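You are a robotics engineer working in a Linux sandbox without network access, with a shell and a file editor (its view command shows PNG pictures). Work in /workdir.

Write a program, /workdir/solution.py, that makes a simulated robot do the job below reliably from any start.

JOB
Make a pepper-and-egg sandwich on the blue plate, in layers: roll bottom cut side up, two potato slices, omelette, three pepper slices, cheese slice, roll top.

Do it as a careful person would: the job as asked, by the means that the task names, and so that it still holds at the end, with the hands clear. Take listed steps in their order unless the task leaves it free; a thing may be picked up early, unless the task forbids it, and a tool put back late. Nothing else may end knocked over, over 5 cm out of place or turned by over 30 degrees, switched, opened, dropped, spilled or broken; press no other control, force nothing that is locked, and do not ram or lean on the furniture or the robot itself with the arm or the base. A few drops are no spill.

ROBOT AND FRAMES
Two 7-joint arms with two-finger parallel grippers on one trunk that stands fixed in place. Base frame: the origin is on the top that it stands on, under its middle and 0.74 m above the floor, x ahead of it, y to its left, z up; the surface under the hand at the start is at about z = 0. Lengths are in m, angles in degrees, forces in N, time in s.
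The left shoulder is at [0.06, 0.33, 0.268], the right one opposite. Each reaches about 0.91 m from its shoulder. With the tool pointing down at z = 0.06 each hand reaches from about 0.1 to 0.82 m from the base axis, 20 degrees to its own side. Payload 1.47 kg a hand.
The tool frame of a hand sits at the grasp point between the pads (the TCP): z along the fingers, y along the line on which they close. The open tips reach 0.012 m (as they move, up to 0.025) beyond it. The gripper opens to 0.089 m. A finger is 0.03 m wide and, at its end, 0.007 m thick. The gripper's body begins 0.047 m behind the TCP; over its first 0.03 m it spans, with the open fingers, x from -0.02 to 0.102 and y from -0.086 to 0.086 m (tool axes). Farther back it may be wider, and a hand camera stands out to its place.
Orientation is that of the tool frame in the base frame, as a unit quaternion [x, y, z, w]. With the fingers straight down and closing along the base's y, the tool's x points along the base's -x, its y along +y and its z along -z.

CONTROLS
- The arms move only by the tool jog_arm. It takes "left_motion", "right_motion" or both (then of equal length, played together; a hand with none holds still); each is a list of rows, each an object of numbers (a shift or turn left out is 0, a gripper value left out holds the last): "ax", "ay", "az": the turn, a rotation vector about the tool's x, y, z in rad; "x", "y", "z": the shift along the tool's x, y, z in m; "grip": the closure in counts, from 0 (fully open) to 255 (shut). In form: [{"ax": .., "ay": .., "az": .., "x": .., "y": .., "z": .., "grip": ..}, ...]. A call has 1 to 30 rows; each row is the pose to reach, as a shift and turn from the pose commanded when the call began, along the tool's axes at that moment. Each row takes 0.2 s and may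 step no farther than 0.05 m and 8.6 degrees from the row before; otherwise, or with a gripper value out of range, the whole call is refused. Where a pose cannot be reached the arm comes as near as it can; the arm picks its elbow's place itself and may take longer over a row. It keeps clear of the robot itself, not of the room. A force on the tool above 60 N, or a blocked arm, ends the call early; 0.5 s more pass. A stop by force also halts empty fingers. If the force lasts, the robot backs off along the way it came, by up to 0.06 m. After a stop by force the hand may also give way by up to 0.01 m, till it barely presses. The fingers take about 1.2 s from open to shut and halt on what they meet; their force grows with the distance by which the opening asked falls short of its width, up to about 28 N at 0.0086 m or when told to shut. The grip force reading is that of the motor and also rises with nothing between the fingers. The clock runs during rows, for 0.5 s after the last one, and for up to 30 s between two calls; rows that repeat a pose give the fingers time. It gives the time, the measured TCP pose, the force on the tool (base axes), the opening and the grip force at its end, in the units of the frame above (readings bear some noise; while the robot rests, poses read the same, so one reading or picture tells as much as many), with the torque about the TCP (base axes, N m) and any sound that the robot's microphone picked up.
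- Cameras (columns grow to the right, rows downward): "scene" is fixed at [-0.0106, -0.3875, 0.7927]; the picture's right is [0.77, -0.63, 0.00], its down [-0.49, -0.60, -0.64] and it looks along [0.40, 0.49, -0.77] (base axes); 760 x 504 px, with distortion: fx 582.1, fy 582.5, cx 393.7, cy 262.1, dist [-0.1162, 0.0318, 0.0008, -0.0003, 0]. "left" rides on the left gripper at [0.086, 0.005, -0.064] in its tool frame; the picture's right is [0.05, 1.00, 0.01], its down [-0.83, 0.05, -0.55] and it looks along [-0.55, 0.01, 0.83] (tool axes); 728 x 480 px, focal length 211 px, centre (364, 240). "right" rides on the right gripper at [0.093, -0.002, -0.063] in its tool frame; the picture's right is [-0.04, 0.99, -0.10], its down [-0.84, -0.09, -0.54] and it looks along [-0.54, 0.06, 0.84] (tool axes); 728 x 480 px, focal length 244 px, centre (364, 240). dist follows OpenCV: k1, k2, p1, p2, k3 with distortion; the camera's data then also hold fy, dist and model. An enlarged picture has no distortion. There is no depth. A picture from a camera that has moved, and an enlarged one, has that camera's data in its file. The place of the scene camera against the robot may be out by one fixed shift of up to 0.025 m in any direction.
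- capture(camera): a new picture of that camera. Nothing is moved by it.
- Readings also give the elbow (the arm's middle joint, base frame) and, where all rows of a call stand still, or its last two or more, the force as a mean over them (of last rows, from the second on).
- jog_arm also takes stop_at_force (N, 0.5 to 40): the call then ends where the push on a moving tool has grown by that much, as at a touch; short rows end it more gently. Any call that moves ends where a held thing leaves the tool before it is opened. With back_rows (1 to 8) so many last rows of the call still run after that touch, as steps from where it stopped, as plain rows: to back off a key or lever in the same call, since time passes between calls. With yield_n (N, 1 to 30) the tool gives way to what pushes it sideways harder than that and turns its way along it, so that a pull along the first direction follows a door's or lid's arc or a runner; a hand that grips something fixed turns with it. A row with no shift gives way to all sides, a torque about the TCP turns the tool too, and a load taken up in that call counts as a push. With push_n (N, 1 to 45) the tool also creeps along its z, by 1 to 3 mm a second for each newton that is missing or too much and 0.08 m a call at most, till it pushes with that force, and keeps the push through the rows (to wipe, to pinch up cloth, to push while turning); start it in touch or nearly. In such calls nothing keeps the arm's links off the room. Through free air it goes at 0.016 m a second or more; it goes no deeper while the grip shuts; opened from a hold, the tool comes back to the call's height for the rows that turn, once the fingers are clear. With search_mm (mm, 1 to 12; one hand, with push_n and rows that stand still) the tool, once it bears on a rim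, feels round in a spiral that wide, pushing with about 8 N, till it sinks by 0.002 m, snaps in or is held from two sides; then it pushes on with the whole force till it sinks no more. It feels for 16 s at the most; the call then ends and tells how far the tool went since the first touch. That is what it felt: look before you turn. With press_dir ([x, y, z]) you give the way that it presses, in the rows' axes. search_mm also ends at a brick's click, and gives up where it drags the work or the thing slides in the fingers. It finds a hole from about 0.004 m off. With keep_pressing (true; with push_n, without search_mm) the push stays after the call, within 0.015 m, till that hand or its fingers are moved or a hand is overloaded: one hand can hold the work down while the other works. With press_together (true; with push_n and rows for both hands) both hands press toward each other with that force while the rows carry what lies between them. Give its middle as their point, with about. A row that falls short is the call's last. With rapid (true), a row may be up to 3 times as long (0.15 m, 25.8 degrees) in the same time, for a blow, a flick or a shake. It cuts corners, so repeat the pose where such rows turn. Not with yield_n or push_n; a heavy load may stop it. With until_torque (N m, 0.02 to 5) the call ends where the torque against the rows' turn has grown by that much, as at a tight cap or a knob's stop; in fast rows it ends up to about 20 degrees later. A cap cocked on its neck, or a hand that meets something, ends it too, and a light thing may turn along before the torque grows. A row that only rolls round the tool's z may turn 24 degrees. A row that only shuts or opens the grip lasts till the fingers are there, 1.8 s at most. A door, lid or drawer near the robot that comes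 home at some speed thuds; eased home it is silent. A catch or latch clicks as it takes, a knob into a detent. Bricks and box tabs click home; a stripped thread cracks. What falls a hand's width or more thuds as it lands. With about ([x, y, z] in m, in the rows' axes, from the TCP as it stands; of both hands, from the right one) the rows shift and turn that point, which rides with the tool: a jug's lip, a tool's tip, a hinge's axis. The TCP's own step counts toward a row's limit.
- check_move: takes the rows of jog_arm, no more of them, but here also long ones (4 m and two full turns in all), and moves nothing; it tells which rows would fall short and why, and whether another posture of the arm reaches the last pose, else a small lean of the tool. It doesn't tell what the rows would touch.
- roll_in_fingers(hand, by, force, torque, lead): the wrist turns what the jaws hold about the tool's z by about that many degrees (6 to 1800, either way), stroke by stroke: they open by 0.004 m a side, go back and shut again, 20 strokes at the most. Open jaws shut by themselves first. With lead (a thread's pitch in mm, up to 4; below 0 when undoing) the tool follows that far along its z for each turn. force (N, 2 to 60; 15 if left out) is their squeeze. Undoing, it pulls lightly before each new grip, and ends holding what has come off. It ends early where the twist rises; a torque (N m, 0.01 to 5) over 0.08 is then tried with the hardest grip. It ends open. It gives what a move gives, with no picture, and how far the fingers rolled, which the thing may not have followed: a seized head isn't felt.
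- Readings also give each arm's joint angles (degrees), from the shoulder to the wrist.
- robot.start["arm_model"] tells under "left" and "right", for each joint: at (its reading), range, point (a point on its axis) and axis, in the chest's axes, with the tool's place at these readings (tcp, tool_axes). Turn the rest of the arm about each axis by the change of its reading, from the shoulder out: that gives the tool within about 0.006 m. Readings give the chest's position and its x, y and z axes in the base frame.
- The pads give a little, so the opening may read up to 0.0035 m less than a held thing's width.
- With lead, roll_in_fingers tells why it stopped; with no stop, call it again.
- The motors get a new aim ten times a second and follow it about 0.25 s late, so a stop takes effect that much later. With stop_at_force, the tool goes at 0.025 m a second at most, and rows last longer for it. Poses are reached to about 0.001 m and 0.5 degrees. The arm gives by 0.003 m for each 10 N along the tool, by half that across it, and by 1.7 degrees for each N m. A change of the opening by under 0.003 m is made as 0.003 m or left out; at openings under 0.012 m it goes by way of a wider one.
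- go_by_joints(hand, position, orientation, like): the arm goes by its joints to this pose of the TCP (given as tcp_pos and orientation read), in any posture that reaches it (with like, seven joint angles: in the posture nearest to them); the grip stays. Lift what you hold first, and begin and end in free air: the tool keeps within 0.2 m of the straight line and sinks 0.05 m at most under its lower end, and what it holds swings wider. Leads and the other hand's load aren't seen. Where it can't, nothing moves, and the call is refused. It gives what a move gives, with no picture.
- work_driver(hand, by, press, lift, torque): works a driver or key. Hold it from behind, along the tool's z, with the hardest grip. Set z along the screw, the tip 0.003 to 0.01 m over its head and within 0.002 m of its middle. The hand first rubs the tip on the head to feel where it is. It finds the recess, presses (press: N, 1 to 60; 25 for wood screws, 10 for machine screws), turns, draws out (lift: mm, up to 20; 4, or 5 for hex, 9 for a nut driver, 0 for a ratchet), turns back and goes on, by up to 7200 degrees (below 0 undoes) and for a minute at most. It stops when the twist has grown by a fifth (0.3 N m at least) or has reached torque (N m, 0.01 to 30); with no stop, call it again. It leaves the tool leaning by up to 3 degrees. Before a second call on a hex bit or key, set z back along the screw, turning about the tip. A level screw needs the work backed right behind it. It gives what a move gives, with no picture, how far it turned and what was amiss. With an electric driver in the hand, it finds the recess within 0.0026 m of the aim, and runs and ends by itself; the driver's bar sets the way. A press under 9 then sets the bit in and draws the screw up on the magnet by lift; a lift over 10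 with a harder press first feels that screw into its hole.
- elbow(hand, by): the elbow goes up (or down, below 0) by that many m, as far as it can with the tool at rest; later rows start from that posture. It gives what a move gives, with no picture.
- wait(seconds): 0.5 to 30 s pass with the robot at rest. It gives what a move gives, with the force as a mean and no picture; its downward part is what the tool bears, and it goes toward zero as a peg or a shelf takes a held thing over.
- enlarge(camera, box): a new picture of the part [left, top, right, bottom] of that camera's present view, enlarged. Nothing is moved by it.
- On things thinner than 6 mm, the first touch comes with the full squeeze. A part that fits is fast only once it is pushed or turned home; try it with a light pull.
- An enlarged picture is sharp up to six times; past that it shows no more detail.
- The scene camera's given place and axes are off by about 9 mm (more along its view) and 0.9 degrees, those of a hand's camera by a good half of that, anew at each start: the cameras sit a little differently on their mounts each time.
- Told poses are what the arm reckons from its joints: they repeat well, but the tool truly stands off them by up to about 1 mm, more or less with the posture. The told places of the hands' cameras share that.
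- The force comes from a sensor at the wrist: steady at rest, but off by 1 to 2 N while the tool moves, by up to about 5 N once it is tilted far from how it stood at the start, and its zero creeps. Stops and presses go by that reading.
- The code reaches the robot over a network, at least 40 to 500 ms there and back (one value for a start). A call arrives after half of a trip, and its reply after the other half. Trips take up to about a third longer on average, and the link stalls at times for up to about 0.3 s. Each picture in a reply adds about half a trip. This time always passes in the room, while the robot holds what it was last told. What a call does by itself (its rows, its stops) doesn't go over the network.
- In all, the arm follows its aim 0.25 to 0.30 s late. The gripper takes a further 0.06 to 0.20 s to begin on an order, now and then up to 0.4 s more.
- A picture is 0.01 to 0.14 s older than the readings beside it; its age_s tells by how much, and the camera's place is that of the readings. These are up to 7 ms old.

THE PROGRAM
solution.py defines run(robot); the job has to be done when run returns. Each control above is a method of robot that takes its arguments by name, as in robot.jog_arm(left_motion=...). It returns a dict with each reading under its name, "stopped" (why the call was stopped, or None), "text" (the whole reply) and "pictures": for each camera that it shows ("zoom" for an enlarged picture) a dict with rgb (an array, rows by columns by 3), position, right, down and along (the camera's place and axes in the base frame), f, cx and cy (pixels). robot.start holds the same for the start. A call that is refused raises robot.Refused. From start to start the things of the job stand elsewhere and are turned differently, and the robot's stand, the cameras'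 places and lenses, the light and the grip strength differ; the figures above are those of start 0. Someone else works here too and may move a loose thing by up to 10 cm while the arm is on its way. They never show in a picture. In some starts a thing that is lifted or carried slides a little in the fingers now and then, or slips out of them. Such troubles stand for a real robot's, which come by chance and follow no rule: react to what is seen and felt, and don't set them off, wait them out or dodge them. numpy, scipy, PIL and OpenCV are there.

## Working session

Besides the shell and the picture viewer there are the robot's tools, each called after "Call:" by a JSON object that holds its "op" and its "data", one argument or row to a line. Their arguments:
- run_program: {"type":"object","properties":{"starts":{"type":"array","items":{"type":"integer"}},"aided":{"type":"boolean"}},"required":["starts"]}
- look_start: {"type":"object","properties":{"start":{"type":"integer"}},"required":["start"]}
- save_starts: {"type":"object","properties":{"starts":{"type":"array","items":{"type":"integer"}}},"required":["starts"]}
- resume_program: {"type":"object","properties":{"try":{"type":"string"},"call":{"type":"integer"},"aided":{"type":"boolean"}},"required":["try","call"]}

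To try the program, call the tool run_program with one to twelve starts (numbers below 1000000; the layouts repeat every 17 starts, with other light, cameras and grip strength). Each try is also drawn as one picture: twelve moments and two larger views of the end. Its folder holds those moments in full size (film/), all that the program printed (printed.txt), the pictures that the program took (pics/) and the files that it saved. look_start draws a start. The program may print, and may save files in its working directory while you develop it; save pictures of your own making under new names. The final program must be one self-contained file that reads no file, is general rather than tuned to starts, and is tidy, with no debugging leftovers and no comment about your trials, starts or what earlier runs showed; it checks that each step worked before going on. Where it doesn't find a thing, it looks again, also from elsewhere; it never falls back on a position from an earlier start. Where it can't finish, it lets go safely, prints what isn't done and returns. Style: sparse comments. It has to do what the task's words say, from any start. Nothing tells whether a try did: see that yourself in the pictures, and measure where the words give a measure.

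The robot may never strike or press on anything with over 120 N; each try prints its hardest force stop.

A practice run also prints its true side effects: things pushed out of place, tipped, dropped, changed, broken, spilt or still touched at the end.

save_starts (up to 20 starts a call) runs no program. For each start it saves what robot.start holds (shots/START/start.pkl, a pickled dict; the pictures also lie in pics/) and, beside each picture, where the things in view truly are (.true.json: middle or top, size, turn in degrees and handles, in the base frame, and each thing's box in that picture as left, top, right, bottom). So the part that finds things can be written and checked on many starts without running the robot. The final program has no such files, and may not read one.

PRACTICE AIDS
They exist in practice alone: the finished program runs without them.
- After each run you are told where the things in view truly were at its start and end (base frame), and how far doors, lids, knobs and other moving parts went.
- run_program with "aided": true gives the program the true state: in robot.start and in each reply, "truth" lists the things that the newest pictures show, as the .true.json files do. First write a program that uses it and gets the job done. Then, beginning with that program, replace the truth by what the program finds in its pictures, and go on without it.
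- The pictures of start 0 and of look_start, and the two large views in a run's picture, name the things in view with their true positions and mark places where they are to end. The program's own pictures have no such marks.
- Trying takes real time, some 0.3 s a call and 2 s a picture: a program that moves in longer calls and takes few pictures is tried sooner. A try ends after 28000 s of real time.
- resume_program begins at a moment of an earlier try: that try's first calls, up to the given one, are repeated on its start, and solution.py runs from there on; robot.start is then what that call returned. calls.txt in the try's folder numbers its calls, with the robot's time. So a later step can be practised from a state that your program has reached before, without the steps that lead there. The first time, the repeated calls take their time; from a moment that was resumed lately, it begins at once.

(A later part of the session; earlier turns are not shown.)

```bash
cd /workdir && wc -l dev/*.py && cat dev/p1_vision.py
```

```text
  127 dev/aided1.py
   47 dev/base.py
   27 dev/common.py
   14 dev/lst.py
  349 dev/p1_vision.py
  449 dev/p2_task.py
   59 dev/p3_dev.py
   16 dev/sheet.py
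   88 dev/surveyonly.py
   20 dev/t1.py
   22 dev/t2.py
   26 dev/t3.py
 1244 total
"""Builds a pepper-and-egg sandwich on the blue plate, guided by the hand cameras and by touch."""
from copy import copy
from dataclasses import dataclass, replace

import cv2
import numpy as np
from scipy import fft, ndimage
from scipy.spatial.transform import Rotation

MM = 0.001
UP = np.array([0.0, 0.0, 1.0])
DOWNWARD = np.diag([-1.0, 1.0, -1.0])
OPEN = 0.0887


def turn(degrees, axis="z"):
    return Rotation.from_euler(axis, degrees, degrees=True).as_matrix()


def spin(vector):
    return Rotation.from_rotvec(vector).as_matrix()


def wrap(degrees, period=180):
    return (degrees + period / 2) % period - period / 2


def tip_reach(opening):
    """How far the finger tips stand beyond the TCP; they swing on 55 mm links."""
    return np.sqrt(0.055 ** 2 - (opening / 2 - 0.009) ** 2) - 0.0297


# ---------------------------------------------------------------- things

@dataclass(frozen=True)
class Kind:
    name: str
    size: tuple                        # usual length, width and height
    squareness: float                  # exponent of the outline, a superellipse
    rings: tuple                       # (share of the height, share of the outline) of what shows as its edge
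    tint: tuple                        # usual redness and yellowness, then their spreads
    rough: float = 1.2 * MM            # how far the true outline strays from the model
    contrast: tuple = (0.7, 1.5, 1.0)  # what brightness, redness and yellowness count for at its edge


DOME = tuple((h, (1 - h ** 2.4) ** (1 / 2.4)) for h in (0, 0.25, 0.45, 0.62, 0.76, 0.87, 0.95, 0.99))
FACE, SLAB = ((1, 1),), ((0, 1), (1, 1))
PILLOW = ((0.25, 1), (0.9, 1), (1, 0.95))
BOTTOM = Kind("roll bottom", (0.160, 0.058, 0.017), 3.0, FACE, (0.15, 0.32, 0.08, 0.12))
POTATO = Kind("potato slice", (0.061, 0.043, 0.011), 2.0, ((0.97, 0.97),), (0.24, 0.58, 0.10, 0.17), 1.5 * MM)
OMELETTE = Kind("omelette", (0.139, 0.056, 0.015), 5.0, PILLOW, (0.2, 0.85, 0.11, 0.25), 2.5 * MM)
PEPPER = Kind("pepper slice", (0.063, 0.019, 0.009), 4.0, PILLOW, (1.25, 0.75, 0.25, 0.35), 1.5 * MM, (0, 1, 0))
CHEESE = Kind("cheese slice", (0.125, 0.050, 0.005), 40.0, ((0.9, 1),), (0.32, 0.85, 0.12, 0.35))
LID = Kind("roll top", (0.160, 0.058, 0.027), 3.0, DOME, (0.39, 0.65, 0.10, 0.2), 1.5 * MM)
PLATE = Kind("blue plate", (0.228, 0.139, 0.017), 2.0, ((0.72, 1), (0.84, 1)), (-0.22, -0.36, 0.15, 0.15),
             contrast=(0.1, 1, 1))
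GRIDDLE = Kind("griddle", (0.255, 0.233, 0.013), 14.0, ((0.9, 1),), (0.05, 0.05, 0.15, 0.15), 3 * MM)


@dataclass(eq=False)
class Thing:
    kind: Kind
    pos: np.ndarray
    rot: np.ndarray
    size: np.ndarray

    @property
    def yaw(self):
        return np.degrees(np.arctan2(self.rot[1, 0], self.rot[0, 0]))

    @property
    def tilt(self):
        return np.degrees(np.arccos(min(self.rot[2, 2], 1.0)))

    @property
    def top(self):
        return self.pos[2] + self.size[2] / 2

    @property
    def foot(self):
        return self.pos[2] - self.size[2] / 2

    def ring(self):
        angle = np.linspace(0, 2 * np.pi, 48, endpoint=False)
        circle = np.c_[np.cos(angle), np.sin(angle)]
        return circle / np.linalg.norm(circle, self.kind.squareness, axis=1, keepdims=True) * self.size[:2] / 2

    def corners(self, rings=None):
        ring = self.ring()
        return np.vstack([np.c_[ring * share, np.full(len(ring), (height - 0.5) * self.size[2])]
                          for height, share in rings or self.kind.rings])

    def to_base(self, points):
        return points @ self.rot.T + self.pos

    def distance(self, points):
        """How far the points lie outside the footprint; below 0 inside."""
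        hull = cv2.convexHull((self.to_base(self.corners(SLAB))[:, :2] / MM).astype(np.float32))
        return np.array([-cv2.pointPolygonTest(hull, (x / MM, y / MM), True) * MM for x, y, *_ in points])


def lying(kind, pos, yaw, size=None):
    return Thing(kind, np.array(pos, float), turn(yaw), np.array(kind.size if size is None else size))


# ---------------------------------------------------------------- seeing

@dataclass(eq=False)
class Mount:
    """Place and axes of a hand's camera in its tool frame."""
    pos: np.ndarray
    rot: np.ndarray


class View:
    """A picture from a hand's camera, with a mask of what the gripper leaves free."""

    def __init__(self, picture, mount, tool_pos, tool_rot, opening):
        self.mount, self.tool_pos, self.tool_rot = mount, tool_pos, tool_rot
        self.f, self.centre = picture["f"], np.array([picture["cx"], picture["cy"]]) - 0.5
        self.rgb = cv2.GaussianBlur(picture["rgb"].astype(np.float32), (0, 0), 0.7) + 20
        self.free = np.zeros(self.rgb.shape[:2], np.uint8)
        self.free[3:-3, 3:-3] = 1
        tip, inner = tip_reach(opening), opening / 2
        for side in (-1, 1):
            for ys, zs in (((inner - 0.001, inner + 0.011), (tip - 0.045, tip + 0.001)),
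                           ((inner - 0.005, inner + 0.04), (-0.065, tip - 0.04)),
                           ((0, 0.07), (-0.08, -0.055))):
                box = np.array([[x, side * y, z] for x in (-0.016, 0.016) for y in ys for z in zs])
                self.blank(self.free, box @ tool_rot.T + tool_pos)

    @property
    def pos(self):
        return self.tool_pos + self.tool_rot @ self.mount.pos

    @property
    def rot(self):
        return self.tool_rot @ self.mount.rot

    def project(self, points):
        local = (points - self.pos) @ self.rot
        return np.clip(self.centre + self.f * local[..., :2] / np.maximum(local[..., 2:], MM), -4000, 4000)

    def blank(self, mask, points):
        hull = cv2.convexHull(self.project(points).round().astype(np.int32))
        cv2.fillConvexPoly(mask, hull, 0)
        cv2.polylines(mask, [hull], True, 0, 3)

    def without(self, things):
        """The same view, ignoring what these things cover."""
        view = copy(self)
        view.free = self.free.copy()
        for thing in things:
            self.blank(view.free, thing.to_base(thing.corners(DOME if thing.kind is LID else SLAB)))
        return view


def sample(image, pixels):
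    flat = pixels.astype(np.float32).reshape(len(pixels), -1, 2)
    return cv2.remap(image, flat, None, cv2.INTER_LINEAR, borderMode=cv2.BORDER_REPLICATE).reshape(
        pixels.shape[:-1] + image.shape[2:])


OUTLINE_POINTS = 72
OPPONENTS = np.float32([[1 / 3, 1 / 3, 1 / 3], [1, -1, 0], [0.5, 0.5, -1]]).T  # brightness, redness, yellowness


def outline(thing, view):
    """Points on the visible outline: in the thing's frame, in the picture, and their outward normals."""
    corners = thing.corners()
    hull = cv2.convexHull(view.project(thing.to_base(corners)).astype(np.float32), returnPoints=False)[:, 0]
    loop = corners[np.r_[hull, hull[0]]]
    run = np.r_[0, np.cumsum(np.linalg.norm(np.diff(loop, axis=0) / np.sqrt(thing.size[[0, 1, 1]]), axis=1))]
    at = (np.arange(OUTLINE_POINTS) + 0.5) / OUTLINE_POINTS * run[-1]
    points = np.column_stack([np.interp(at, run, column) for column in loop.T])
    along = np.diff(view.project(thing.to_base(loop)), axis=0)[np.searchsorted(run, at) - 1]
    normals = along[:, ::-1] * [1, -1] / (np.linalg.norm(along, axis=1, keepdims=True) + 1e-9)
    pixels = view.project(thing.to_base(points))
    seen = sample(view.free, pixels) > 0
    return points[seen], pixels[seen], normals[seen]


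def edge_strength(kind, view, pixels, normals, offsets):
    """Colour change across the outline, for each point and each offset along its normal."""
    across = pixels[:, None] + offsets[:, None] * normals[:, None]
    along = (normals[:, ::-1] * [1, -1])[:, None]
    profile = sum(sample(view.rgb, across + k * along) for k in (-1.5, 0, 1.5))
    step = offsets[1] - offsets[0]
    change = ndimage.gaussian_filter1d(profile, 0.7 / step, axis=1, order=1, mode="nearest") / step
    level = ndimage.uniform_filter1d(profile, int(16 / step) | 1, axis=1, mode="nearest")
    if kind is PEPPER:
        level = level[..., :1]
    return np.linalg.norm(change / level @ OPPONENTS * kind.contrast, axis=2)


def edge_equations(thing, view, search):
    """Weighted linear equations that draw the outline to the nearest strong edges."""
    points, pixels, normals = outline(thing, view)
    if len(points) < 8:
        return np.zeros((0, 8)), np.zeros((0, 6)), np.zeros(0), np.zeros(0)
    local = (thing.to_base(points) - view.pos) @ view.rot
    depth = local[:, 2:]
    slope = view.f / depth * np.c_[normals, -np.sum(normals * local[:, :2] / depth, axis=1)]
    scale = np.linalg.norm(slope, axis=1)
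    spread = np.clip(max(search, thing.kind.rough) * scale, 1.2, 16)
    offsets = np.arange(-np.ceil(2.5 * spread.max()) - 2, np.ceil(2.5 * spread.max()) + 2.1, 1 / 3)
    strength = edge_strength(thing.kind, view, pixels, normals, offsets)
    peaks = np.where(strength >= ndimage.maximum_filter1d(strength, 5, axis=1), strength, 0)
    best = np.argmax(np.sqrt(peaks) * np.exp(-0.5 * (offsets / spread[:, None]) ** 2), axis=1)
    found = peaks[np.arange(len(best)), best]
    noise = np.hypot(0.5, scale * thing.kind.rough / 2)[:, None]
    own = slope @ view.rot.T @ thing.rot
    by_thing = np.c_[own, np.cross(points, own), own[:, :2] * points[:, :2]]
    by_mount = np.c_[-slope, np.cross(slope, local)]
    return by_thing / noise, by_mount / noise, offsets[best] / noise[:, 0], 0.25 * found ** 2 / (found ** 2 + 0.02 ** 2)


def slack(shift=(15, 15, 8), tilt=(0.3, 0.3), yaw=15, size=0.04):
    """How far a fit may stray from its first guess, in mm, degrees and shares of the size."""
    return np.r_[np.array(shift) * MM, np.radians([*tilt, yaw]), size, size]


MOUNT_SLACK = np.r_[4 * MM, 4 * MM, 7 * MM, [np.radians(0.5)] * 3]


def fit(things, views, slacks, searches=(5, 3, 2, 1.5, 1, 1), mounts=()):
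    """Moves the things, and the given camera mounts, till their outlines lie on edges in all views."""
    sigma = np.concatenate([*slacks, *[MOUNT_SLACK] * len(mounts)])
    moved = np.zeros(len(sigma))
    first = {part: 8 * i for i, part in enumerate(things)}
    first.update({mount: 8 * len(things) + 6 * i for i, mount in enumerate(mounts)})
    for search in searches:
        blocks = []
        for thing in things:
            for view in views:
                by_thing, by_mount, gap, weight = edge_equations(thing, view, search * MM)
                block = np.zeros((len(gap), len(sigma)))
                block[:, first[thing]:first[thing] + 8] = by_thing
                if view.mount in first:
                    block[:, first[view.mount]:first[view.mount] + 6] = by_mount
                blocks.append((block * sigma, gap, weight))
        matrix, gap, weight = map(np.concatenate, zip(*blocks))
        step = np.zeros(len(sigma))
        for tolerance in (3 * search, 1.5 * search, max(search / 2, 1.2), max(search / 3, 1.2)):
            weighted = matrix.T * weight / (1 + ((gap - matrix @ step) / tolerance) ** 2)
            step = np.linalg.solve(weighted @ matrix + np.eye(len(sigma)), weighted @ gap - moved)
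        moved += step
        for part, start in first.items():
            change = (step * sigma)[start:start + 8]
            part.pos = part.pos + part.rot @ change[:3]
            part.rot = part.rot @ spin(change[3:6])
            if isinstance(part, Thing):
                part.size = part.size * np.r_[1 + change[6:], 1]


def support(thing, views):
    """The share of the visible outline that lies on an edge, and how much of the outline is visible."""
    scores = []
    offsets = np.arange(-8, 8.1, 0.5)
    for view in views:
        points, pixels, normals = outline(thing, view)
        if len(points) >= 8:
            strength = edge_strength(thing.kind, view, pixels, normals, offsets)
            near = np.abs(offsets) <= 0.7 + thing.kind.rough * view.f / ((thing.to_base(points) - view.pos) @ view.rot[:, 2:])
            peak = np.max(strength * near * (strength >= ndimage.maximum_filter1d(strength, 5, axis=1)), axis=1)
            scores.extend(peak ** 2 / (peak ** 2 + (2 * np.median(strength, axis=1)) ** 2 + 0.012 ** 2))
    return np.sum(scores) / max(len(scores), 0.4 * OUTLINE_POINTS), len(scores) / OUTLINE_POINTS


def tint_error(kind, rgb):
    tint = (np.log(rgb) @ OPPONENTS)[..., 1:]
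    return np.sum(((tint - kind.tint[:2]) / kind.tint[2:]) ** 2, axis=-1)


def belief(thing, views):
    """About 1 where outline, colour and size all agree with the pictures; under 0.5 where they don't."""
    errors = []
    for view in views:
        pixels = view.project(thing.to_base(thing.corners(((0.9, 0.35), (0.9, 0.6), (0.9, 0.8)))))
        pixels = pixels[sample(view.free, pixels) > 0]
        if len(pixels) >= 12:
            errors.append(tint_error(thing.kind, np.median(sample(view.rgb, pixels), axis=0)))
    if not errors:
        return 0.0
    misfit = np.abs(np.log(thing.size[:2] / thing.kind.size[:2])).max()
    return support(thing, views)[0] - 0.015 * np.percentile(errors, 30) - 25 * max(misfit - 0.04, 0) ** 2


class Plan:
    """The edges and colours that some views show, as seen from above on a level plane."""

    CELL = 2 * MM

    def __init__(self, views, height, area):
        self.height = height
        self.xs, self.ys = np.arange(*area[0], self.CELL), np.arange(*area[1], self.CELL)
        grid = np.stack(np.meshgrid(self.xs, self.ys, height, indexing="ij"), -1)[:, :, 0].astype(np.float32)
        edges, rgb, total = 0, 1e-3, 1e-5
        for view in views:
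            pixels = view.project(grid)
            image = sample(view.rgb, pixels)
            steep = (view.pos[2] - height) / np.linalg.norm(grid - view.pos, axis=2)
            weight = cv2.erode(sample(view.free, pixels), np.ones((3, 3))) * steep ** 4
            dx, dy = np.gradient(cv2.GaussianBlur(np.log(image) @ OPPONENTS * np.float32(Kind.contrast), (0, 0), 0.7), axis=(0, 1))
            power = np.sum(dx ** 2 + dy ** 2, axis=2)
            edges = edges + weight * np.sum((dx + 1j * dy) ** 2, axis=2) / (power + 0.025 ** 2)
            rgb, total = rgb + weight[..., None] * image, total + weight
        self.edges, self.rgb = edges / total, rgb / total[..., None]

    def guesses(self, kind, count):
        """The likeliest poses for a kind, by matching its outline and colour at every turn."""
        half = int(0.6 * np.hypot(*kind.size[:2]) / self.CELL) + 3
        shape = [fft.next_fast_len(n + 2 * half) for n in self.edges.shape]
        edges = fft.fft2(self.edges.astype(np.complex64), shape)
        colour = fft.fft2(np.exp(-tint_error(kind, self.rgb) / 8).astype(np.float32), shape)
        steps = np.arange(half, -half - 1, -1) * self.CELL
        yaws = np.arange(0, 180, 5 if kind.size[0] > 0.1 else 10)
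        scores = []
        for yaw in yaws:
            own = (steps[:, None] + 1j * steps) * np.exp(-1j * np.radians(yaw))
            level = np.linalg.norm([2 * own.real / kind.size[0], 2 * own.imag / kind.size[1]], kind.squareness, axis=0)
            dx, dy = np.gradient(level)
            slope = np.hypot(dx, dy) + 1e-9
            band = np.exp(-0.5 * ((level - 1) / slope) ** 2) / np.sqrt(slope)
            match = edges * fft.fft2((band / band.sum() * ((dx - 1j * dy) / slope) ** 2).astype(np.complex64), shape)
            match += colour * fft.fft2(((level < 1) * 0.25 / np.sum(level < 1)).astype(np.float32), shape)
            scores.append(fft.ifft2(match).real[half:half + len(self.xs), half:half + len(self.ys)])
        best, turned = np.max(scores, axis=0), np.argmax(scores, axis=0)
        peaks = sorted(np.argwhere(best == ndimage.maximum_filter(best, 11)), key=lambda p: -best[tuple(p)])
        z = self.height - (outline_share(kind) - 0.5) * kind.size[2]
        return [lying(kind, [self.xs[i], self.ys[j], z], yaws[turned[i, j]]) for i, j in peaks[:count]]


def outline_share(kind):
    return 0.35 if kind is LID else np.mean([height for height, _ in kind.rings])


def free_slack(kind):
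    return slack(tilt=(10, 6)) if kind in (BOTTOM, LID) else slack(size=0.08 if kind is GRIDDLE else 0.04)


def search(kind, views, foot, area, count=4):
    """Candidates for a kind that lies about at that height in the area, as (belief, thing), best first."""
    plan = Plan(views, foot + outline_share(kind) * kind.size[2], area)
    found = []
    for thing in plan.guesses(kind, count):
        fit([thing], views, [free_slack(kind)], (15, 15, 10, 5, 3) if kind is GRIDDLE else (7, 7, 5, 3, 2, 1.5, 1))
        found.append((belief(thing, views), thing))
    return sorted(found, key=lambda pair: -pair[0])
```

```bash
cd /workdir && cat dev/p2_task.py
```

```text
# ---------------------------------------------------------------- moving

class Setback(Exception):
    """A step did not work, but may on another go."""


POSTS = np.array([[0.06, 0.33], [0.06, -0.33], [0.03, 0.0]])  # the arms' columns and the mast between them
FAR_LIMIT = 0.6                                               # the hand's camera stays short of the wall
TRAVEL_HEIGHT = 0.17


def downward(yaw, pitch=0.0):
    return turn(yaw) @ DOWNWARD @ turn(pitch, "y")


class Hand:
    def __init__(self, robot, side):
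        self.robot, self.side, self.reply = robot, side, robot.start
        self.sign = 1 if side == "left" else -1
        self.shoulder = np.array([0.06, 0.33 * self.sign])
        self.asked = self.opening
        picture = robot.capture(camera=side)["pictures"][side]
        axes = Rotation.from_matrix(np.c_[picture["right"], picture["down"], picture["along"]]).as_matrix()
        self.told = Mount(self.rot.T @ (picture["position"] - self.pos), self.rot.T @ axes)
        self.mount = replace(self.told)

    def read(self, name):
        return np.array(self.reply[f"{self.side}_{name}"], float)

    @property
    def pos(self):
        return self.read("tcp_pos")

    @property
    def rot(self):
        return Rotation.from_quat(self.read("orientation")).as_matrix()

    @property
    def opening(self):
        return float(self.read("gripper_width"))

    @property
    def squeeze(self):
        return float(self.read("gripper_force"))

    @property
    def holds(self):
        return self.squeeze > 0.7 or self.opening > self.asked + 1.2 * MM

    def look(self):
        picture = self.robot.capture(camera=self.side)["pictures"][self.side]
        rot = np.c_[picture["right"], picture["down"], picture["along"]] @ self.told.rot.T
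        return View(picture, self.mount, picture["position"] - rot @ self.told.pos, rot, self.opening)

    def ease(self, pos):
        """How far a place lies inside the ring that this hand reaches from above."""
        radius = np.linalg.norm(pos[:2] - self.shoulder)
        return min(radius - 0.2, 0.71 - radius, 0.06)

    def bearing(self, pos):
        dx, dy = pos[:2] - self.shoulder
        return np.degrees(np.arctan2(dy, dx))

    def wrist(self, pos, rot):
        """About where the last joint stands in that pose, with the elbow up."""
        yaw = np.degrees(np.arctan2(-rot[1, 0], -rot[0, 0]))
        return self.sign * (yaw - self.bearing(pos)) % 360 - 180

    def awkwardness(self, pos, rot):
        wrist, camera = self.wrist(pos, rot), (pos + 0.12 * rot[:, 0])[:2]
        return (abs(wrist + 70) / 180 + max(abs(wrist) - 160, 0) / 10 + 100 * max(camera[0] - FAR_LIMIT, 0)
                + 60 * max(0.16 - np.linalg.norm(POSTS - camera, axis=1).min(), 0))

    def either_way(self, pos, rot):
        """Of the two orientations that grip alike, the handier one."""
        return min((rot, rot @ turn(180)), key=lambda option: self.awkwardness(pos, option))

    def jog(self, rows, **options):
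        self.reply = self.robot.jog_arm(**{f"{self.side}_motion": rows}, **options)
        return not self.reply["stopped"]

    def glide(self, pos, rot=None, step=0.04, **options):
        """Goes along a straight line, turning the way the wrist allows. False if it was stopped."""
        pos, rot = np.array(pos, float), self.rot if rot is None else rot
        start, start_rot = self.pos, self.rot
        joint = self.read("joint angles")[6]
        wrist = joint + wrap(self.wrist(start, start_rot) - joint, 360)
        goal = (self.wrist(pos, rot) + 200) % 360 - 200
        yaw = self.bearing(pos) - self.bearing(start) + self.sign * (goal - wrist)
        lean = Rotation.from_matrix((turn(yaw) @ start_rot).T @ rot).as_rotvec()
        rows = max(np.linalg.norm(pos - start) / step, (abs(yaw) + np.degrees(np.linalg.norm(lean))) / 7.5)
        if options:
            shares = np.linspace(0, 1, int(rows) + 2)[1:]
        else:
            shares = (1 - np.cos(np.linspace(0, np.pi, int(rows * np.pi / 2) + 3)[1:])) / 2
        for part in np.array_split(shares, np.ceil(len(shares) / 30)):
            poses = [(start + share * (pos - start), turn(share * yaw) @ start_rot @ spin(share * lean))
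                     for share in part]
            if not self.jog([self.row(*pose) for pose in poses], **options):
                return False
            if not self.is_at(*poses[-1]):
                raise Setback(f"the {self.side} hand does not reach {pos.round(3)}")
        return True

    def row(self, pos, rot):
        values = *(self.rot.T @ (pos - self.pos)), *Rotation.from_matrix(self.rot.T @ rot).as_rotvec()
        return dict(zip(("x", "y", "z", "ax", "ay", "az"), map(float, values)))

    def is_at(self, pos, rot):
        return np.linalg.norm(pos - self.pos) < 0.008 and Rotation.from_matrix(self.rot.T @ rot).magnitude() < 0.05

    def move(self, pos, rot=None, step=0.04):
        if not self.glide(pos, rot, step):
            raise Setback(f"the {self.side} hand was {self.reply['stopped']}")

    def raise_elbow(self):
        if abs(self.read("joint angles")[2]) > 25:
            try:
                self.reply = self.robot.elbow(hand=self.side, by=0.3)
            except self.robot.Refused:
                pass

    def travel(self, pos, rot):
        """Takes the empty hand to a pose by way of free air."""
        self.rise(TRAVEL_HEIGHT - 0.03)
        above = np.r_[pos[:2], max(pos[2], TRAVEL_HEIGHT)]
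        self.raise_elbow()
        try:
            self.move(above, rot)
        except Setback:
            self.raise_elbow()
            self.move(above, rot)
        self.raise_elbow()
        if above[2] > pos[2]:
            self.move(pos, rot)

    def rise(self, height):
        if self.pos[2] < height - 0.005:
            self.move(np.r_[self.pos[:2], height], step=0.025)

    def park(self):
        pos, rot = np.array([0.33, 0.54 * self.sign, 0.27]), downward(110 * self.sign)
        if not self.is_at(pos, rot):
            self.travel(pos, rot)

    def feel(self, pos, force=2.0, step=1.5 * MM):
        """Creeps toward a place; tells whether it touched something on the way."""
        return not self.glide(pos, step=step, stop_at_force=force)

    def set_opening(self, opening):
        self.asked = min(opening, OPEN)
        if not self.jog([{"grip": float(255 * (1 - self.asked / OPEN))}] * 3):
            self.reply = self.robot.wait(seconds=0.8)

    def pinch(self, width, soft):
        """Closes on a thing with a few newtons only. Bread gives, so it is closed on step by step."""
        for opening in width - MM * np.array((1, 4.1, 7.2, 10.3) if soft else (2, 3.3, 4.6, 5.9)):
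            if not soft and self.asked < opening + 3 * MM:
                self.set_opening(opening + 5 * MM)
            self.set_opening(opening)
            if self.squeeze > (2.2 if soft else 2.7):
                break
        return self.squeeze > 1.2


# ---------------------------------------------------------------- the job

# Each layer: what it is, and where it goes along the roll.
LAYERS = ((BOTTOM, (0,)), (POTATO, (-0.034, 0.034)), (OMELETTE, (0,)), (PEPPER, (0, -0.039, 0.039)),
          (CHEESE, (0,)), (LID, (0,)))
WANTED = {PLATE: 1, GRIDDLE: 1, **{kind: len(places) for kind, places in LAYERS}}
WORK_AREA = ((0.09, 0.68), (-0.52, 0.47))
SURVEY = (((0.39, 0.12, 0.30), 0, 22), ((0.37, 0.0, 0.27), 90, 0),
          ((0.37, 0.13, 0.27), 170, 12), ((0.36, 0.20, 0.22), 255, 10))  # for the left hand; mirrored for the right
SURE = 0.55
FLOOR = 4 * MM  # of the plate and the griddle, over their feet


def coincide(a, b):
    """Whether two finds are one and the same thing."""
    alike = 0.7 < a.size[0] / b.size[0] < 1.4 and (a.kind is b.kind or PEPPER not in (a.kind, b.kind))
    return alike and a.distance([b.pos])[0] < 0 and b.distance([a.pos])[0] < 0


def finger_prints(pos, rot, opening):
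    """Points round the finger tips."""
    return np.array([[x, side * (opening / 2 + y), 0] for side in (-1, 1) for y in (0, 0.01)
                     for x in (-0.015, 0, 0.015)]) @ rot.T + pos


class Cook:
    def __init__(self, robot):
        self.hands = [Hand(robot, "right"), Hand(robot, "left")]
        self.hand = self.hands[0]
        self.things = []
        self.stack = []
        self.board = 0.0

    def known(self, kind):
        return [thing for thing in self.things if thing.kind is kind]

    def use(self, hand):
        for other in self.hands:
            if other is not hand:
                other.park()
        self.hand = hand

    def use_hand_for(self, pos):
        self.use(max(self.hands, key=lambda hand: hand.ease(pos) + 0.01 * hand.sign * pos[1]
                     + 0.001 * (hand is self.hand)))

    # -------- finding things

    def survey_views(self, shift):
        views = []
        for hand in self.hands:
            self.use(hand)
            hand.park()
            for pos, yaw, pitch in SURVEY:
                hand.travel((pos + np.array(shift)) * [1, hand.sign, 1], downward(yaw * hand.sign, pitch))
                views.append(hand.look())
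        return views

    def calibrate(self, views):
        """Finds the plate, and from it how the cameras truly sit."""
        mounts = [hand.mount for hand in self.hands]
        for view in views[::len(SURVEY)]:
            for hand in self.hands:
                hand.mount.pos, hand.mount.rot = hand.told.pos, hand.told.rot
            plate = Plan([view], 0.02, WORK_AREA).guesses(PLATE, 1)[0]
            fit([plate], views, [slack((20, 20, 15))], (15, 15, 10, 8, 5, 3, 2, 1, 1), mounts)
            if sum(support(plate, [view])[0] < SURE for view in views) <= 1:
                self.board = plate.foot
                return True
        return False

    def first_survey(self):
        for shift in ((0, 0, 0), (-0.04, 0.02, 0.02), (0.04, -0.04, 0)):
            views = self.survey_views(shift)
            if self.calibrate(views):
                self.update(views, WORK_AREA)
                things = [thing for thing in self.things if thing.kind is not GRIDDLE]
                fit(things, views, [free_slack(thing.kind) for thing in things], (3, 2, 1.5, 1, 1),
                    [hand.mount for hand in self.hands])
                return
        raise Setback("the blue plate is not to be seen")

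    def update(self, views, area):
        """Forgets what has left its place, and searches the area for all that is missing."""
        self.things = [thing for thing in self.things
                       if support(thing, views)[1] < 0.8 or belief(thing, views) > SURE - 0.05]
        found = []
        for kind, count in WANTED.items():
            if len(self.known(kind)) + sum(thing.kind is kind for thing in self.stack) < count:
                for height in {CHEESE: (0.024, 0), PLATE: (0,), GRIDDLE: (0,)}.get(kind, (0.002,)):
                    found += search(kind, views, self.board + height, area, count + 4)
        for score, thing in sorted(found, key=lambda pair: -pair[0]):
            others = self.things + self.stack
            if (score > SURE and sum(other.kind is thing.kind for other in others) < WANTED[thing.kind]
                    and not any(coincide(thing, other) for other in others)):
                self.things.append(thing)

    def look_around(self, place):
        centre = np.r_[np.clip(place[:2], (0.27, -0.42), (0.48, 0.36)), 0.2]
        if self.hand.ease(centre) < 0.02:
            self.use_hand_for(centre)
        views = []
        for wrist in (40, 110, 180):
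            self.hand.travel(centre, downward(self.hand.bearing(centre) + self.hand.sign * wrist))
            views.append(self.hand.look())
        self.update(views, [(middle - 0.22, middle + 0.22) for middle in place[:2]])

    def find(self, kind):
        """A loose thing of that kind, the one with the most room round it."""
        for shift in ((0.03, 0.08, -0.03), (-0.05, 0.02, -0.04)):
            if not self.known(kind):
                self.update(self.survey_views(shift), WORK_AREA)
        if not self.known(kind):
            raise Setback(f"no {kind.name} is to be seen")
        return max(self.known(kind), key=lambda thing: self.plan_grip(thing)[0] if kind is not PLATE else 0)

    def lose(self, thing, place, why):
        if thing in self.things:
            self.things.remove(thing)
        self.hand.rise(TRAVEL_HEIGHT - 0.03)
        self.hand.set_opening(OPEN)
        self.look_around(place)
        raise Setback(f"the {thing.kind.name} {why}")

    # -------- picking

    def room(self, thing, points):
        """The least distance from the points to whatever stands round the thing."""
        room = 1.0
        for other in self.things + self.stack:
            if other is not thing and other.top > thing.foot + 3 * MM and np.linalg.norm(other.pos - thing.pos) < 0.3:
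                distance = other.distance(points)
                if other.kind in (PLATE, GRIDDLE):
                    distance = np.abs(distance + 5 * MM) - 5 * MM
                room = min(room, distance.min())
        return room

    def plan_grip(self, thing):
        """The best grip as (merit, middle, orientation, width, gap beside each finger)."""
        angles = {POTATO: (0, 25, -25, 50, -50, 90), PEPPER: (0, 90)}.get(thing.kind, (0,))
        options = []
        for angle in angles:
            rot = thing.rot @ downward(angle)
            width = 2 * np.max(thing.ring() @ turn(angle)[:2, 1])
            for shift in (0, -0.005, 0.005, -0.01, 0.01) if thing.kind is PEPPER else (0,):
                pos = thing.pos + shift * rot[:, 0]
                for gap in (0.007, 0.005, 0.0035):
                    room = self.room(thing, finger_prints(pos, rot, width + 2 * gap))
                    merit = min(room, 3 * MM) + 0.5 * gap - 0.15 * abs(shift) - abs(angle) / 30 * MM
                    options.append((merit, pos, rot, width, gap))
        return max(options, key=lambda option: option[0])

    def approach(self, thing):
        """Hovers over the thing and measures it from close by."""
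        _, pos, rot, _, _ = self.plan_grip(thing)
        self.use_hand_for(pos)
        rot = self.hand.either_way(pos, rot)
        self.hand.travel(pos - rot[:, 2] * (0.05 + thing.size[2] / 2), rot)
        view, before = self.hand.look(), thing.pos
        fit([thing], [view], [slack((4, 4, 0.7), (0.5, 0.5), 4, 0.02)], (3, 2, 1.5, 1))
        if belief(thing, [view]) < SURE - 0.1 or np.linalg.norm(thing.pos - before) > 0.007:
            self.lose(thing, before, "is no longer where it was seen")

    def pick(self, thing):
        """Grips the thing; returns its pose in the tool's frame."""
        self.approach(thing)
        hand = self.hand
        _, pos, rot, width, gap = self.plan_grip(thing)
        rot = max((rot, rot @ turn(180)), key=lambda option: option[:, 0] @ hand.rot[:, 0])
        up, height = -rot[:, 2], thing.size[2]
        foot = pos - up * height / 2
        wide = min(width + 2 * gap, OPEN)
        closed = tip_reach(width - 4 * MM)
        if thing.kind is CHEESE:
            hand.set_opening(0.025)
            hand.move(foot + up * (height + tip_reach(0.025) + 0.007), rot, 0.02)
            if not hand.feel(foot + up * tip_reach(0.025) - up * MM):
                self.lose(thing, pos, "is not felt where it was seen")
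            foot = foot + up * ((hand.pos - foot) @ up - tip_reach(0.025) - height)
            thing.pos = foot + up * height / 2
            hand.move(hand.pos + up * 0.003)
            hand.set_opening(wide)
            touched = hand.feel(foot + up * (tip_reach(width) - 0.3 * MM))
        else:
            hand.set_opening(wide)
            hand.move(foot + up * (height + tip_reach(wide) + 0.004), rot, 0.02)
            touched = hand.feel(foot + up * (tip_reach(wide) - 3 * MM), step=2 * MM)
        if touched:
            hand.move(hand.pos + up * (closed - tip_reach(wide) + 0.7 * MM))
        elif thing.kind is not CHEESE:
            hand.move(foot + up * (closed + MM))
        if (hand.pos - foot) @ up - closed > max(0.75 * height, 3 * MM):
            self.lose(thing, pos, "has something in the fingers' way")
        if not hand.pinch(width, thing.kind in (BOTTOM, LID)):
            hand.set_opening(wide)
            self.lose(thing, pos, "was not caught")
        self.things.remove(thing)
        return replace(thing, pos=hand.rot.T @ (thing.pos - hand.pos) * [1, 0, 1], rot=hand.rot.T @ thing.rot)

    # -------- placing

    def in_hand(self, held):
        return replace(held, pos=self.hand.pos + self.hand.rot @ held.pos, rot=self.hand.rot @ held.rot)

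    def carry(self, held, pos, rot, step):
        for _ in range(3):
            arrived = self.hand.glide(pos, rot, step)
            if not arrived:
                self.hand.reply = self.hand.robot.wait(seconds=0.6)
            if not self.hand.holds:
                self.lose(held, self.hand.pos, "slipped out of the fingers")
            if arrived:
                return
        raise Setback(f"the {held.kind.name} cannot be carried on")

    def target(self, thing, along):
        """Where that thing is to lie."""
        below = [other for other in self.stack if other.kind is not thing.kind]
        base = below[0] if below else self.find(PLATE)
        level = max(other.top for other in below) if below else base.foot + FLOOR
        pos = np.r_[(base.pos + along * base.rot[:, 0])[:2], level + thing.size[2] / 2]
        return lying(thing.kind, pos, base.yaw + 90 * (thing.kind is PEPPER), thing.size)

    def tool_pose(self, held, target):
        rot = target.rot @ held.rot.T
        if held.kind is POTATO:
            rot = turn(wrap(target.yaw - np.degrees(np.arctan2(rot[1, 0], rot[0, 0])))) @ rot
        near = np.linalg.norm((self.hand.pos - target.pos)[:2]) < 0.03
        rot = min((rot, turn(180) @ rot), key=lambda option: self.hand.awkwardness(target.pos, option)
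                  - (0.5 if near else 0.1) * option[:, 0] @ self.hand.rot[:, 0])
        return target.pos - rot @ held.pos, rot

    def place(self, held, target):
        hand = self.hand
        pos, rot = self.tool_pose(held, target)
        highest = max(thing.top for thing in self.things + self.stack + [self.in_hand(held)])
        height = pos[2] - target.foot + highest + 0.022
        self.carry(held, np.r_[hand.pos[:2], height], None, 0.015)
        self.carry(held, np.r_[pos[:2], height], rot, 0.035)

        view, thing = hand.look(), self.in_hand(held)
        fit([thing], [view], [slack((6, 2, 4), (1, 6), 2, 0.005)], (4, 3, 2, 1.5, 1))
        if belief(thing, [view]) > SURE - 0.1:
            held = replace(thing, pos=hand.rot.T @ (thing.pos - hand.pos), rot=hand.rot.T @ thing.rot)
        pos, rot = self.tool_pose(held, target)
        self.carry(held, pos + UP * 0.008, rot, 0.01)
        hand.feel(pos - UP * 0.004, 1.8, 1.2 * MM)
        thing = self.in_hand(held)
        hand.set_opening(max(hand.opening, held.size[1]) + 0.008)
        hand.move(hand.pos + UP * 0.065, step=0.015)
        hand.set_opening(OPEN)
        return thing

    def check(self, thing, target):
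        view = self.hand.look()
        thing = lying(thing.kind, np.r_[thing.pos[:2], target.pos[2]], thing.yaw, thing.size)
        fit([thing], [view], [slack((5, 5, 1.5), (2, 2), 5, 0.01)], (3, 2, 1.5, 1))
        if belief(thing, [view]) < SURE - 0.2:
            self.lose(thing, target.pos, "is not seen where it was laid")
        self.stack.append(thing)

    def add(self, kind, along):
        for attempt in range(8):
            try:
                thing = self.find(kind)
                target = self.target(thing, along)
                return self.check(self.place(self.pick(thing), target), target)
            except Setback as setback:
                print(f"Trying again: {setback}.")
        raise Setback(f"the {kind.name} could not be laid")


def run(robot):
    cook = Cook(robot)
    try:
        cook.first_survey()
        for kind, places in LAYERS:
            for along in places:
                cook.add(kind, along)
    except (Setback, robot.Refused) as setback:
        print(f"Not finished: {setback}.")
    cook.hand.park()
```

```bash
cd /workdir && cat dev/p3_dev.py dev/mk.sh dev/sheet.py dev/common.py; ls runs | tail -20
```

```text
# ---- dev logging
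import pickle, sys
LOG=[]; TRUTH=[]; TXT=[]
def note(*a): TXT.append(' '.join(map(str,a)))
def mm(v): return '['+' '.join(f'{x*1000:.1f}' for x in v)+']'
TN={'pepper slice':'roasted pepper slice','blue plate':'blue oval plate','griddle':'black griddle'}
def err(t):
    c=[u for u in TRUTH if u['name']==TN.get(t.kind.name,t.kind.name)]
    s=f'{t.kind.name} {mm(t.pos)} y{t.yaw:.0f} t{t.tilt:.0f} s{mm(t.size[:2])}'
    if not c: return s
    u=min(c,key=lambda u:np.linalg.norm(u['centre']-t.pos))
    return s+f" ERR {mm(t.pos-u['centre'])} y{wrap(t.yaw-u['yaw']):.0f} t{t.tilt-u['tilt']:.0f}"
_look=Hand.look
def look(self):
    class Rb:
        def capture(_,camera):
            r=robot.capture(camera=camera); p=dict(r['pictures'][camera]); p['rgb']=cv2.imencode('.png',p['rgb'])[1]
            TRUTH[:]=[t for t in r.get('truth',[]) if 'size' in t]
            LOG.append(dict(tag=tag,side=camera,pic=p,pos=self.pos,quat=self.read('orientation'),w=self.opening,truth=list(TRUTH),mount=(self.mount.pos,self.mount.rot),fits=[]))
            return r
    tag=sys._getframe(1).f_code.co_name.replace('survey_views','survey')
    robot=self.robot; self.robot=Rb()
    try: v=_look(self)
    finally: self.robot=robot
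    v.index=len(LOG)-1
    return v
Hand.look=look
_belief=belief
def belief(t,views):
    b=_belief(t,views); who=sys._getframe(1).f_code.co_name
    if who not in('search','update','<listcomp>','<lambda>','<genexpr>','settle'):
        note(f'  #{views[-1].index} {who} b{b:.2f}',err(t)); LOG[views[-1].index]['fits'].append((t.kind.name,t.pos,t.rot,t.size))
    return b
def wrapm(cls,name,after):
    f=getattr(cls,name)
    def g(self,*a,**k):
        r=f(self,*a,**k); after(self,r,*a,**k); return r
    setattr(cls,name,g)
def state(h): return f"t{h.reply['time']} {mm(h.pos)} w{h.opening*1000:.1f}/{h.asked*1000:.1f} g{h.squeeze} Fz{h.read('force')[2]}"
wrapm(Hand,'feel',lambda s,r,pos,*a,**k:note('  feel',r,'left',mm(s.pos-pos),state(s)))
wrapm(Hand,'pinch',lambda s,r,w,*a:note(f'  pinch {w*1000:.1f}',r,state(s),s.side,s.read('joint angles').round().astype(int)))
wrapm(Hand,'jog',lambda s,r,rows,**k:(not r and not k) and note('  STOP',s.reply['stopped'][:75],state(s)))
wrapm(Cook,'carry',lambda s,r,h,pos,*a:note('  carry',mm(s.hand.pos-pos),state(s.hand)))
def upd(s,r,views,*a,**k):
    note('update',[v.index for v in views])
    TRUTH[:]=sum((LOG[v.index]['truth'] for v in views),[])
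    for t in s.things+s.stack:
        note(f'    b{_belief(t,views):.2f}','S' if t in s.stack else '',err(t))
        for v in views: LOG[v.index]['fits'].append((t.kind.name,t.pos,t.rot,t.size))
wrapm(Cook,'update',upd)
_print=print
def print(*a): note('PRINT',*a); _print(*a)
_run=run
def run(robot):
    try: _run(robot)
    finally:
        pickle.dump(LOG,open('log.pkl','wb')); open('notes.txt','w').write('\n'.join(TXT)+'\n')
cd /workdir/dev; cat p1_vision.py p2_task.py > ../solution.py; [ "$1" = final ] || cat p3_dev.py $1 >> ../solution.py; python3 -m py_compile ../solution.py; rm -rf ../__pycache__
import pickle,cv2,numpy as np,sys
def load(d):
    L=pickle.load(open(f'/workdir/runs/{d}/log.pkl','rb'))
    for e in L: e['pic']['rgb']=cv2.imdecode(e['pic']['rgb'],1)
    return L
def sheet(ims,out,cols=3,scale=1.0):
    ims=[cv2.resize(i,None,fx=scale,fy=scale,interpolation=cv2.INTER_AREA) for i in ims]
    h=max(i.shape[0] for i in ims); w=max(i.shape[1] for i in ims)
    W=np.zeros((h*((len(ims)+cols-1)//cols),w*cols,3),np.uint8)
    for k,i in enumerate(ims): W[k//cols*h:k//cols*h+i.shape[0],k%cols*w:k%cols*w+i.shape[1]]=i if i.ndim==3 else i[...,None]
    cv2.imwrite(out,W[...,::-1])
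if __name__=='__main__':
    L=load(sys.argv[1]); ims=[]
    for k in map(int,sys.argv[4:]):
        im=L[k]['pic']['rgb'].copy(); cv2.putText(im,f"{k} {L[k]['tag']}",(5,470),0,.8,(255,255,255),2); ims.append(im)
    sheet(ims,'/workdir/dev/o.png',int(sys.argv[2]),float(sys.argv[3]))
import sys,glob,os,time
sys.path.insert(0,'/workdir/dev')
from sheet import *
for f in sorted(glob.glob('/workdir/dev/p[12]_*.py')): exec(compile(open(f).read(),f,'exec'))
np.set_printoptions(precision=1,suppress=True,linewidth=200)
NAMES={'roll bottom':BOTTOM,'potato slice':POTATO,'omelette':OMELETTE,'roasted pepper slice':PEPPER,'cheese slice':CHEESE,'roll top':LID,'blue oval plate':PLATE,'black griddle':GRIDDLE}
def views_of(L):
    M={};V=[]
    for e in L:
        p=e['pic']; R=Rotation.from_quat(e['quat']).as_matrix(); C=np.c_[p['right'],p['down'],p['along']]
        if e['side'] not in M: M[e['side']]=Mount(R.T@(p['position']-e['pos']),R.T@C); M[e['side']+'0']=replace(M[e['side']])
        m0=M[e['side']+'0']; R=C@m0.rot.T; pos=p['position']-R@m0.pos
        v=View(p,M[e['side']],pos,R,e['w']); v.raw=p['rgb']; v.e=e; V.append(v)
    return V,M
def truths(L):
    out=[]
    for e in L:
        for t in e['truth']:
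            if t['name'] in NAMES and not any(o.kind is NAMES[t['name']] and np.linalg.norm(o.pos-t['centre'])<.004 for o in out):
                o=lying(NAMES[t['name']],t['centre'],t['yaw'],t['size']); o.ttilt=t['tilt']; out.append(o)
    return out
def draw(v,things,k=1):
    im=cv2.resize(v.raw,None,fx=k,fy=k,interpolation=cv2.INTER_CUBIC); m=cv2.resize(v.free,None,fx=k,fy=k)
    im[m==0]=im[m==0]//2+np.uint8([0,0,70])
    for t in things:
        for p in outline(t,v)[1]: cv2.circle(im,tuple(int(round((x+.5)*k-.5)) for x in p),1,(0,255,0),-1)
    return im
003_start0
004_start0
004_start10
004_start9
005_start14
006_start1
006_start10
006_start13
006_start14
006_start15
006_start16
006_start17
006_start3
006_start4
006_start6
006_start8
006_start9
007_start0
007_start10
007_start14
```

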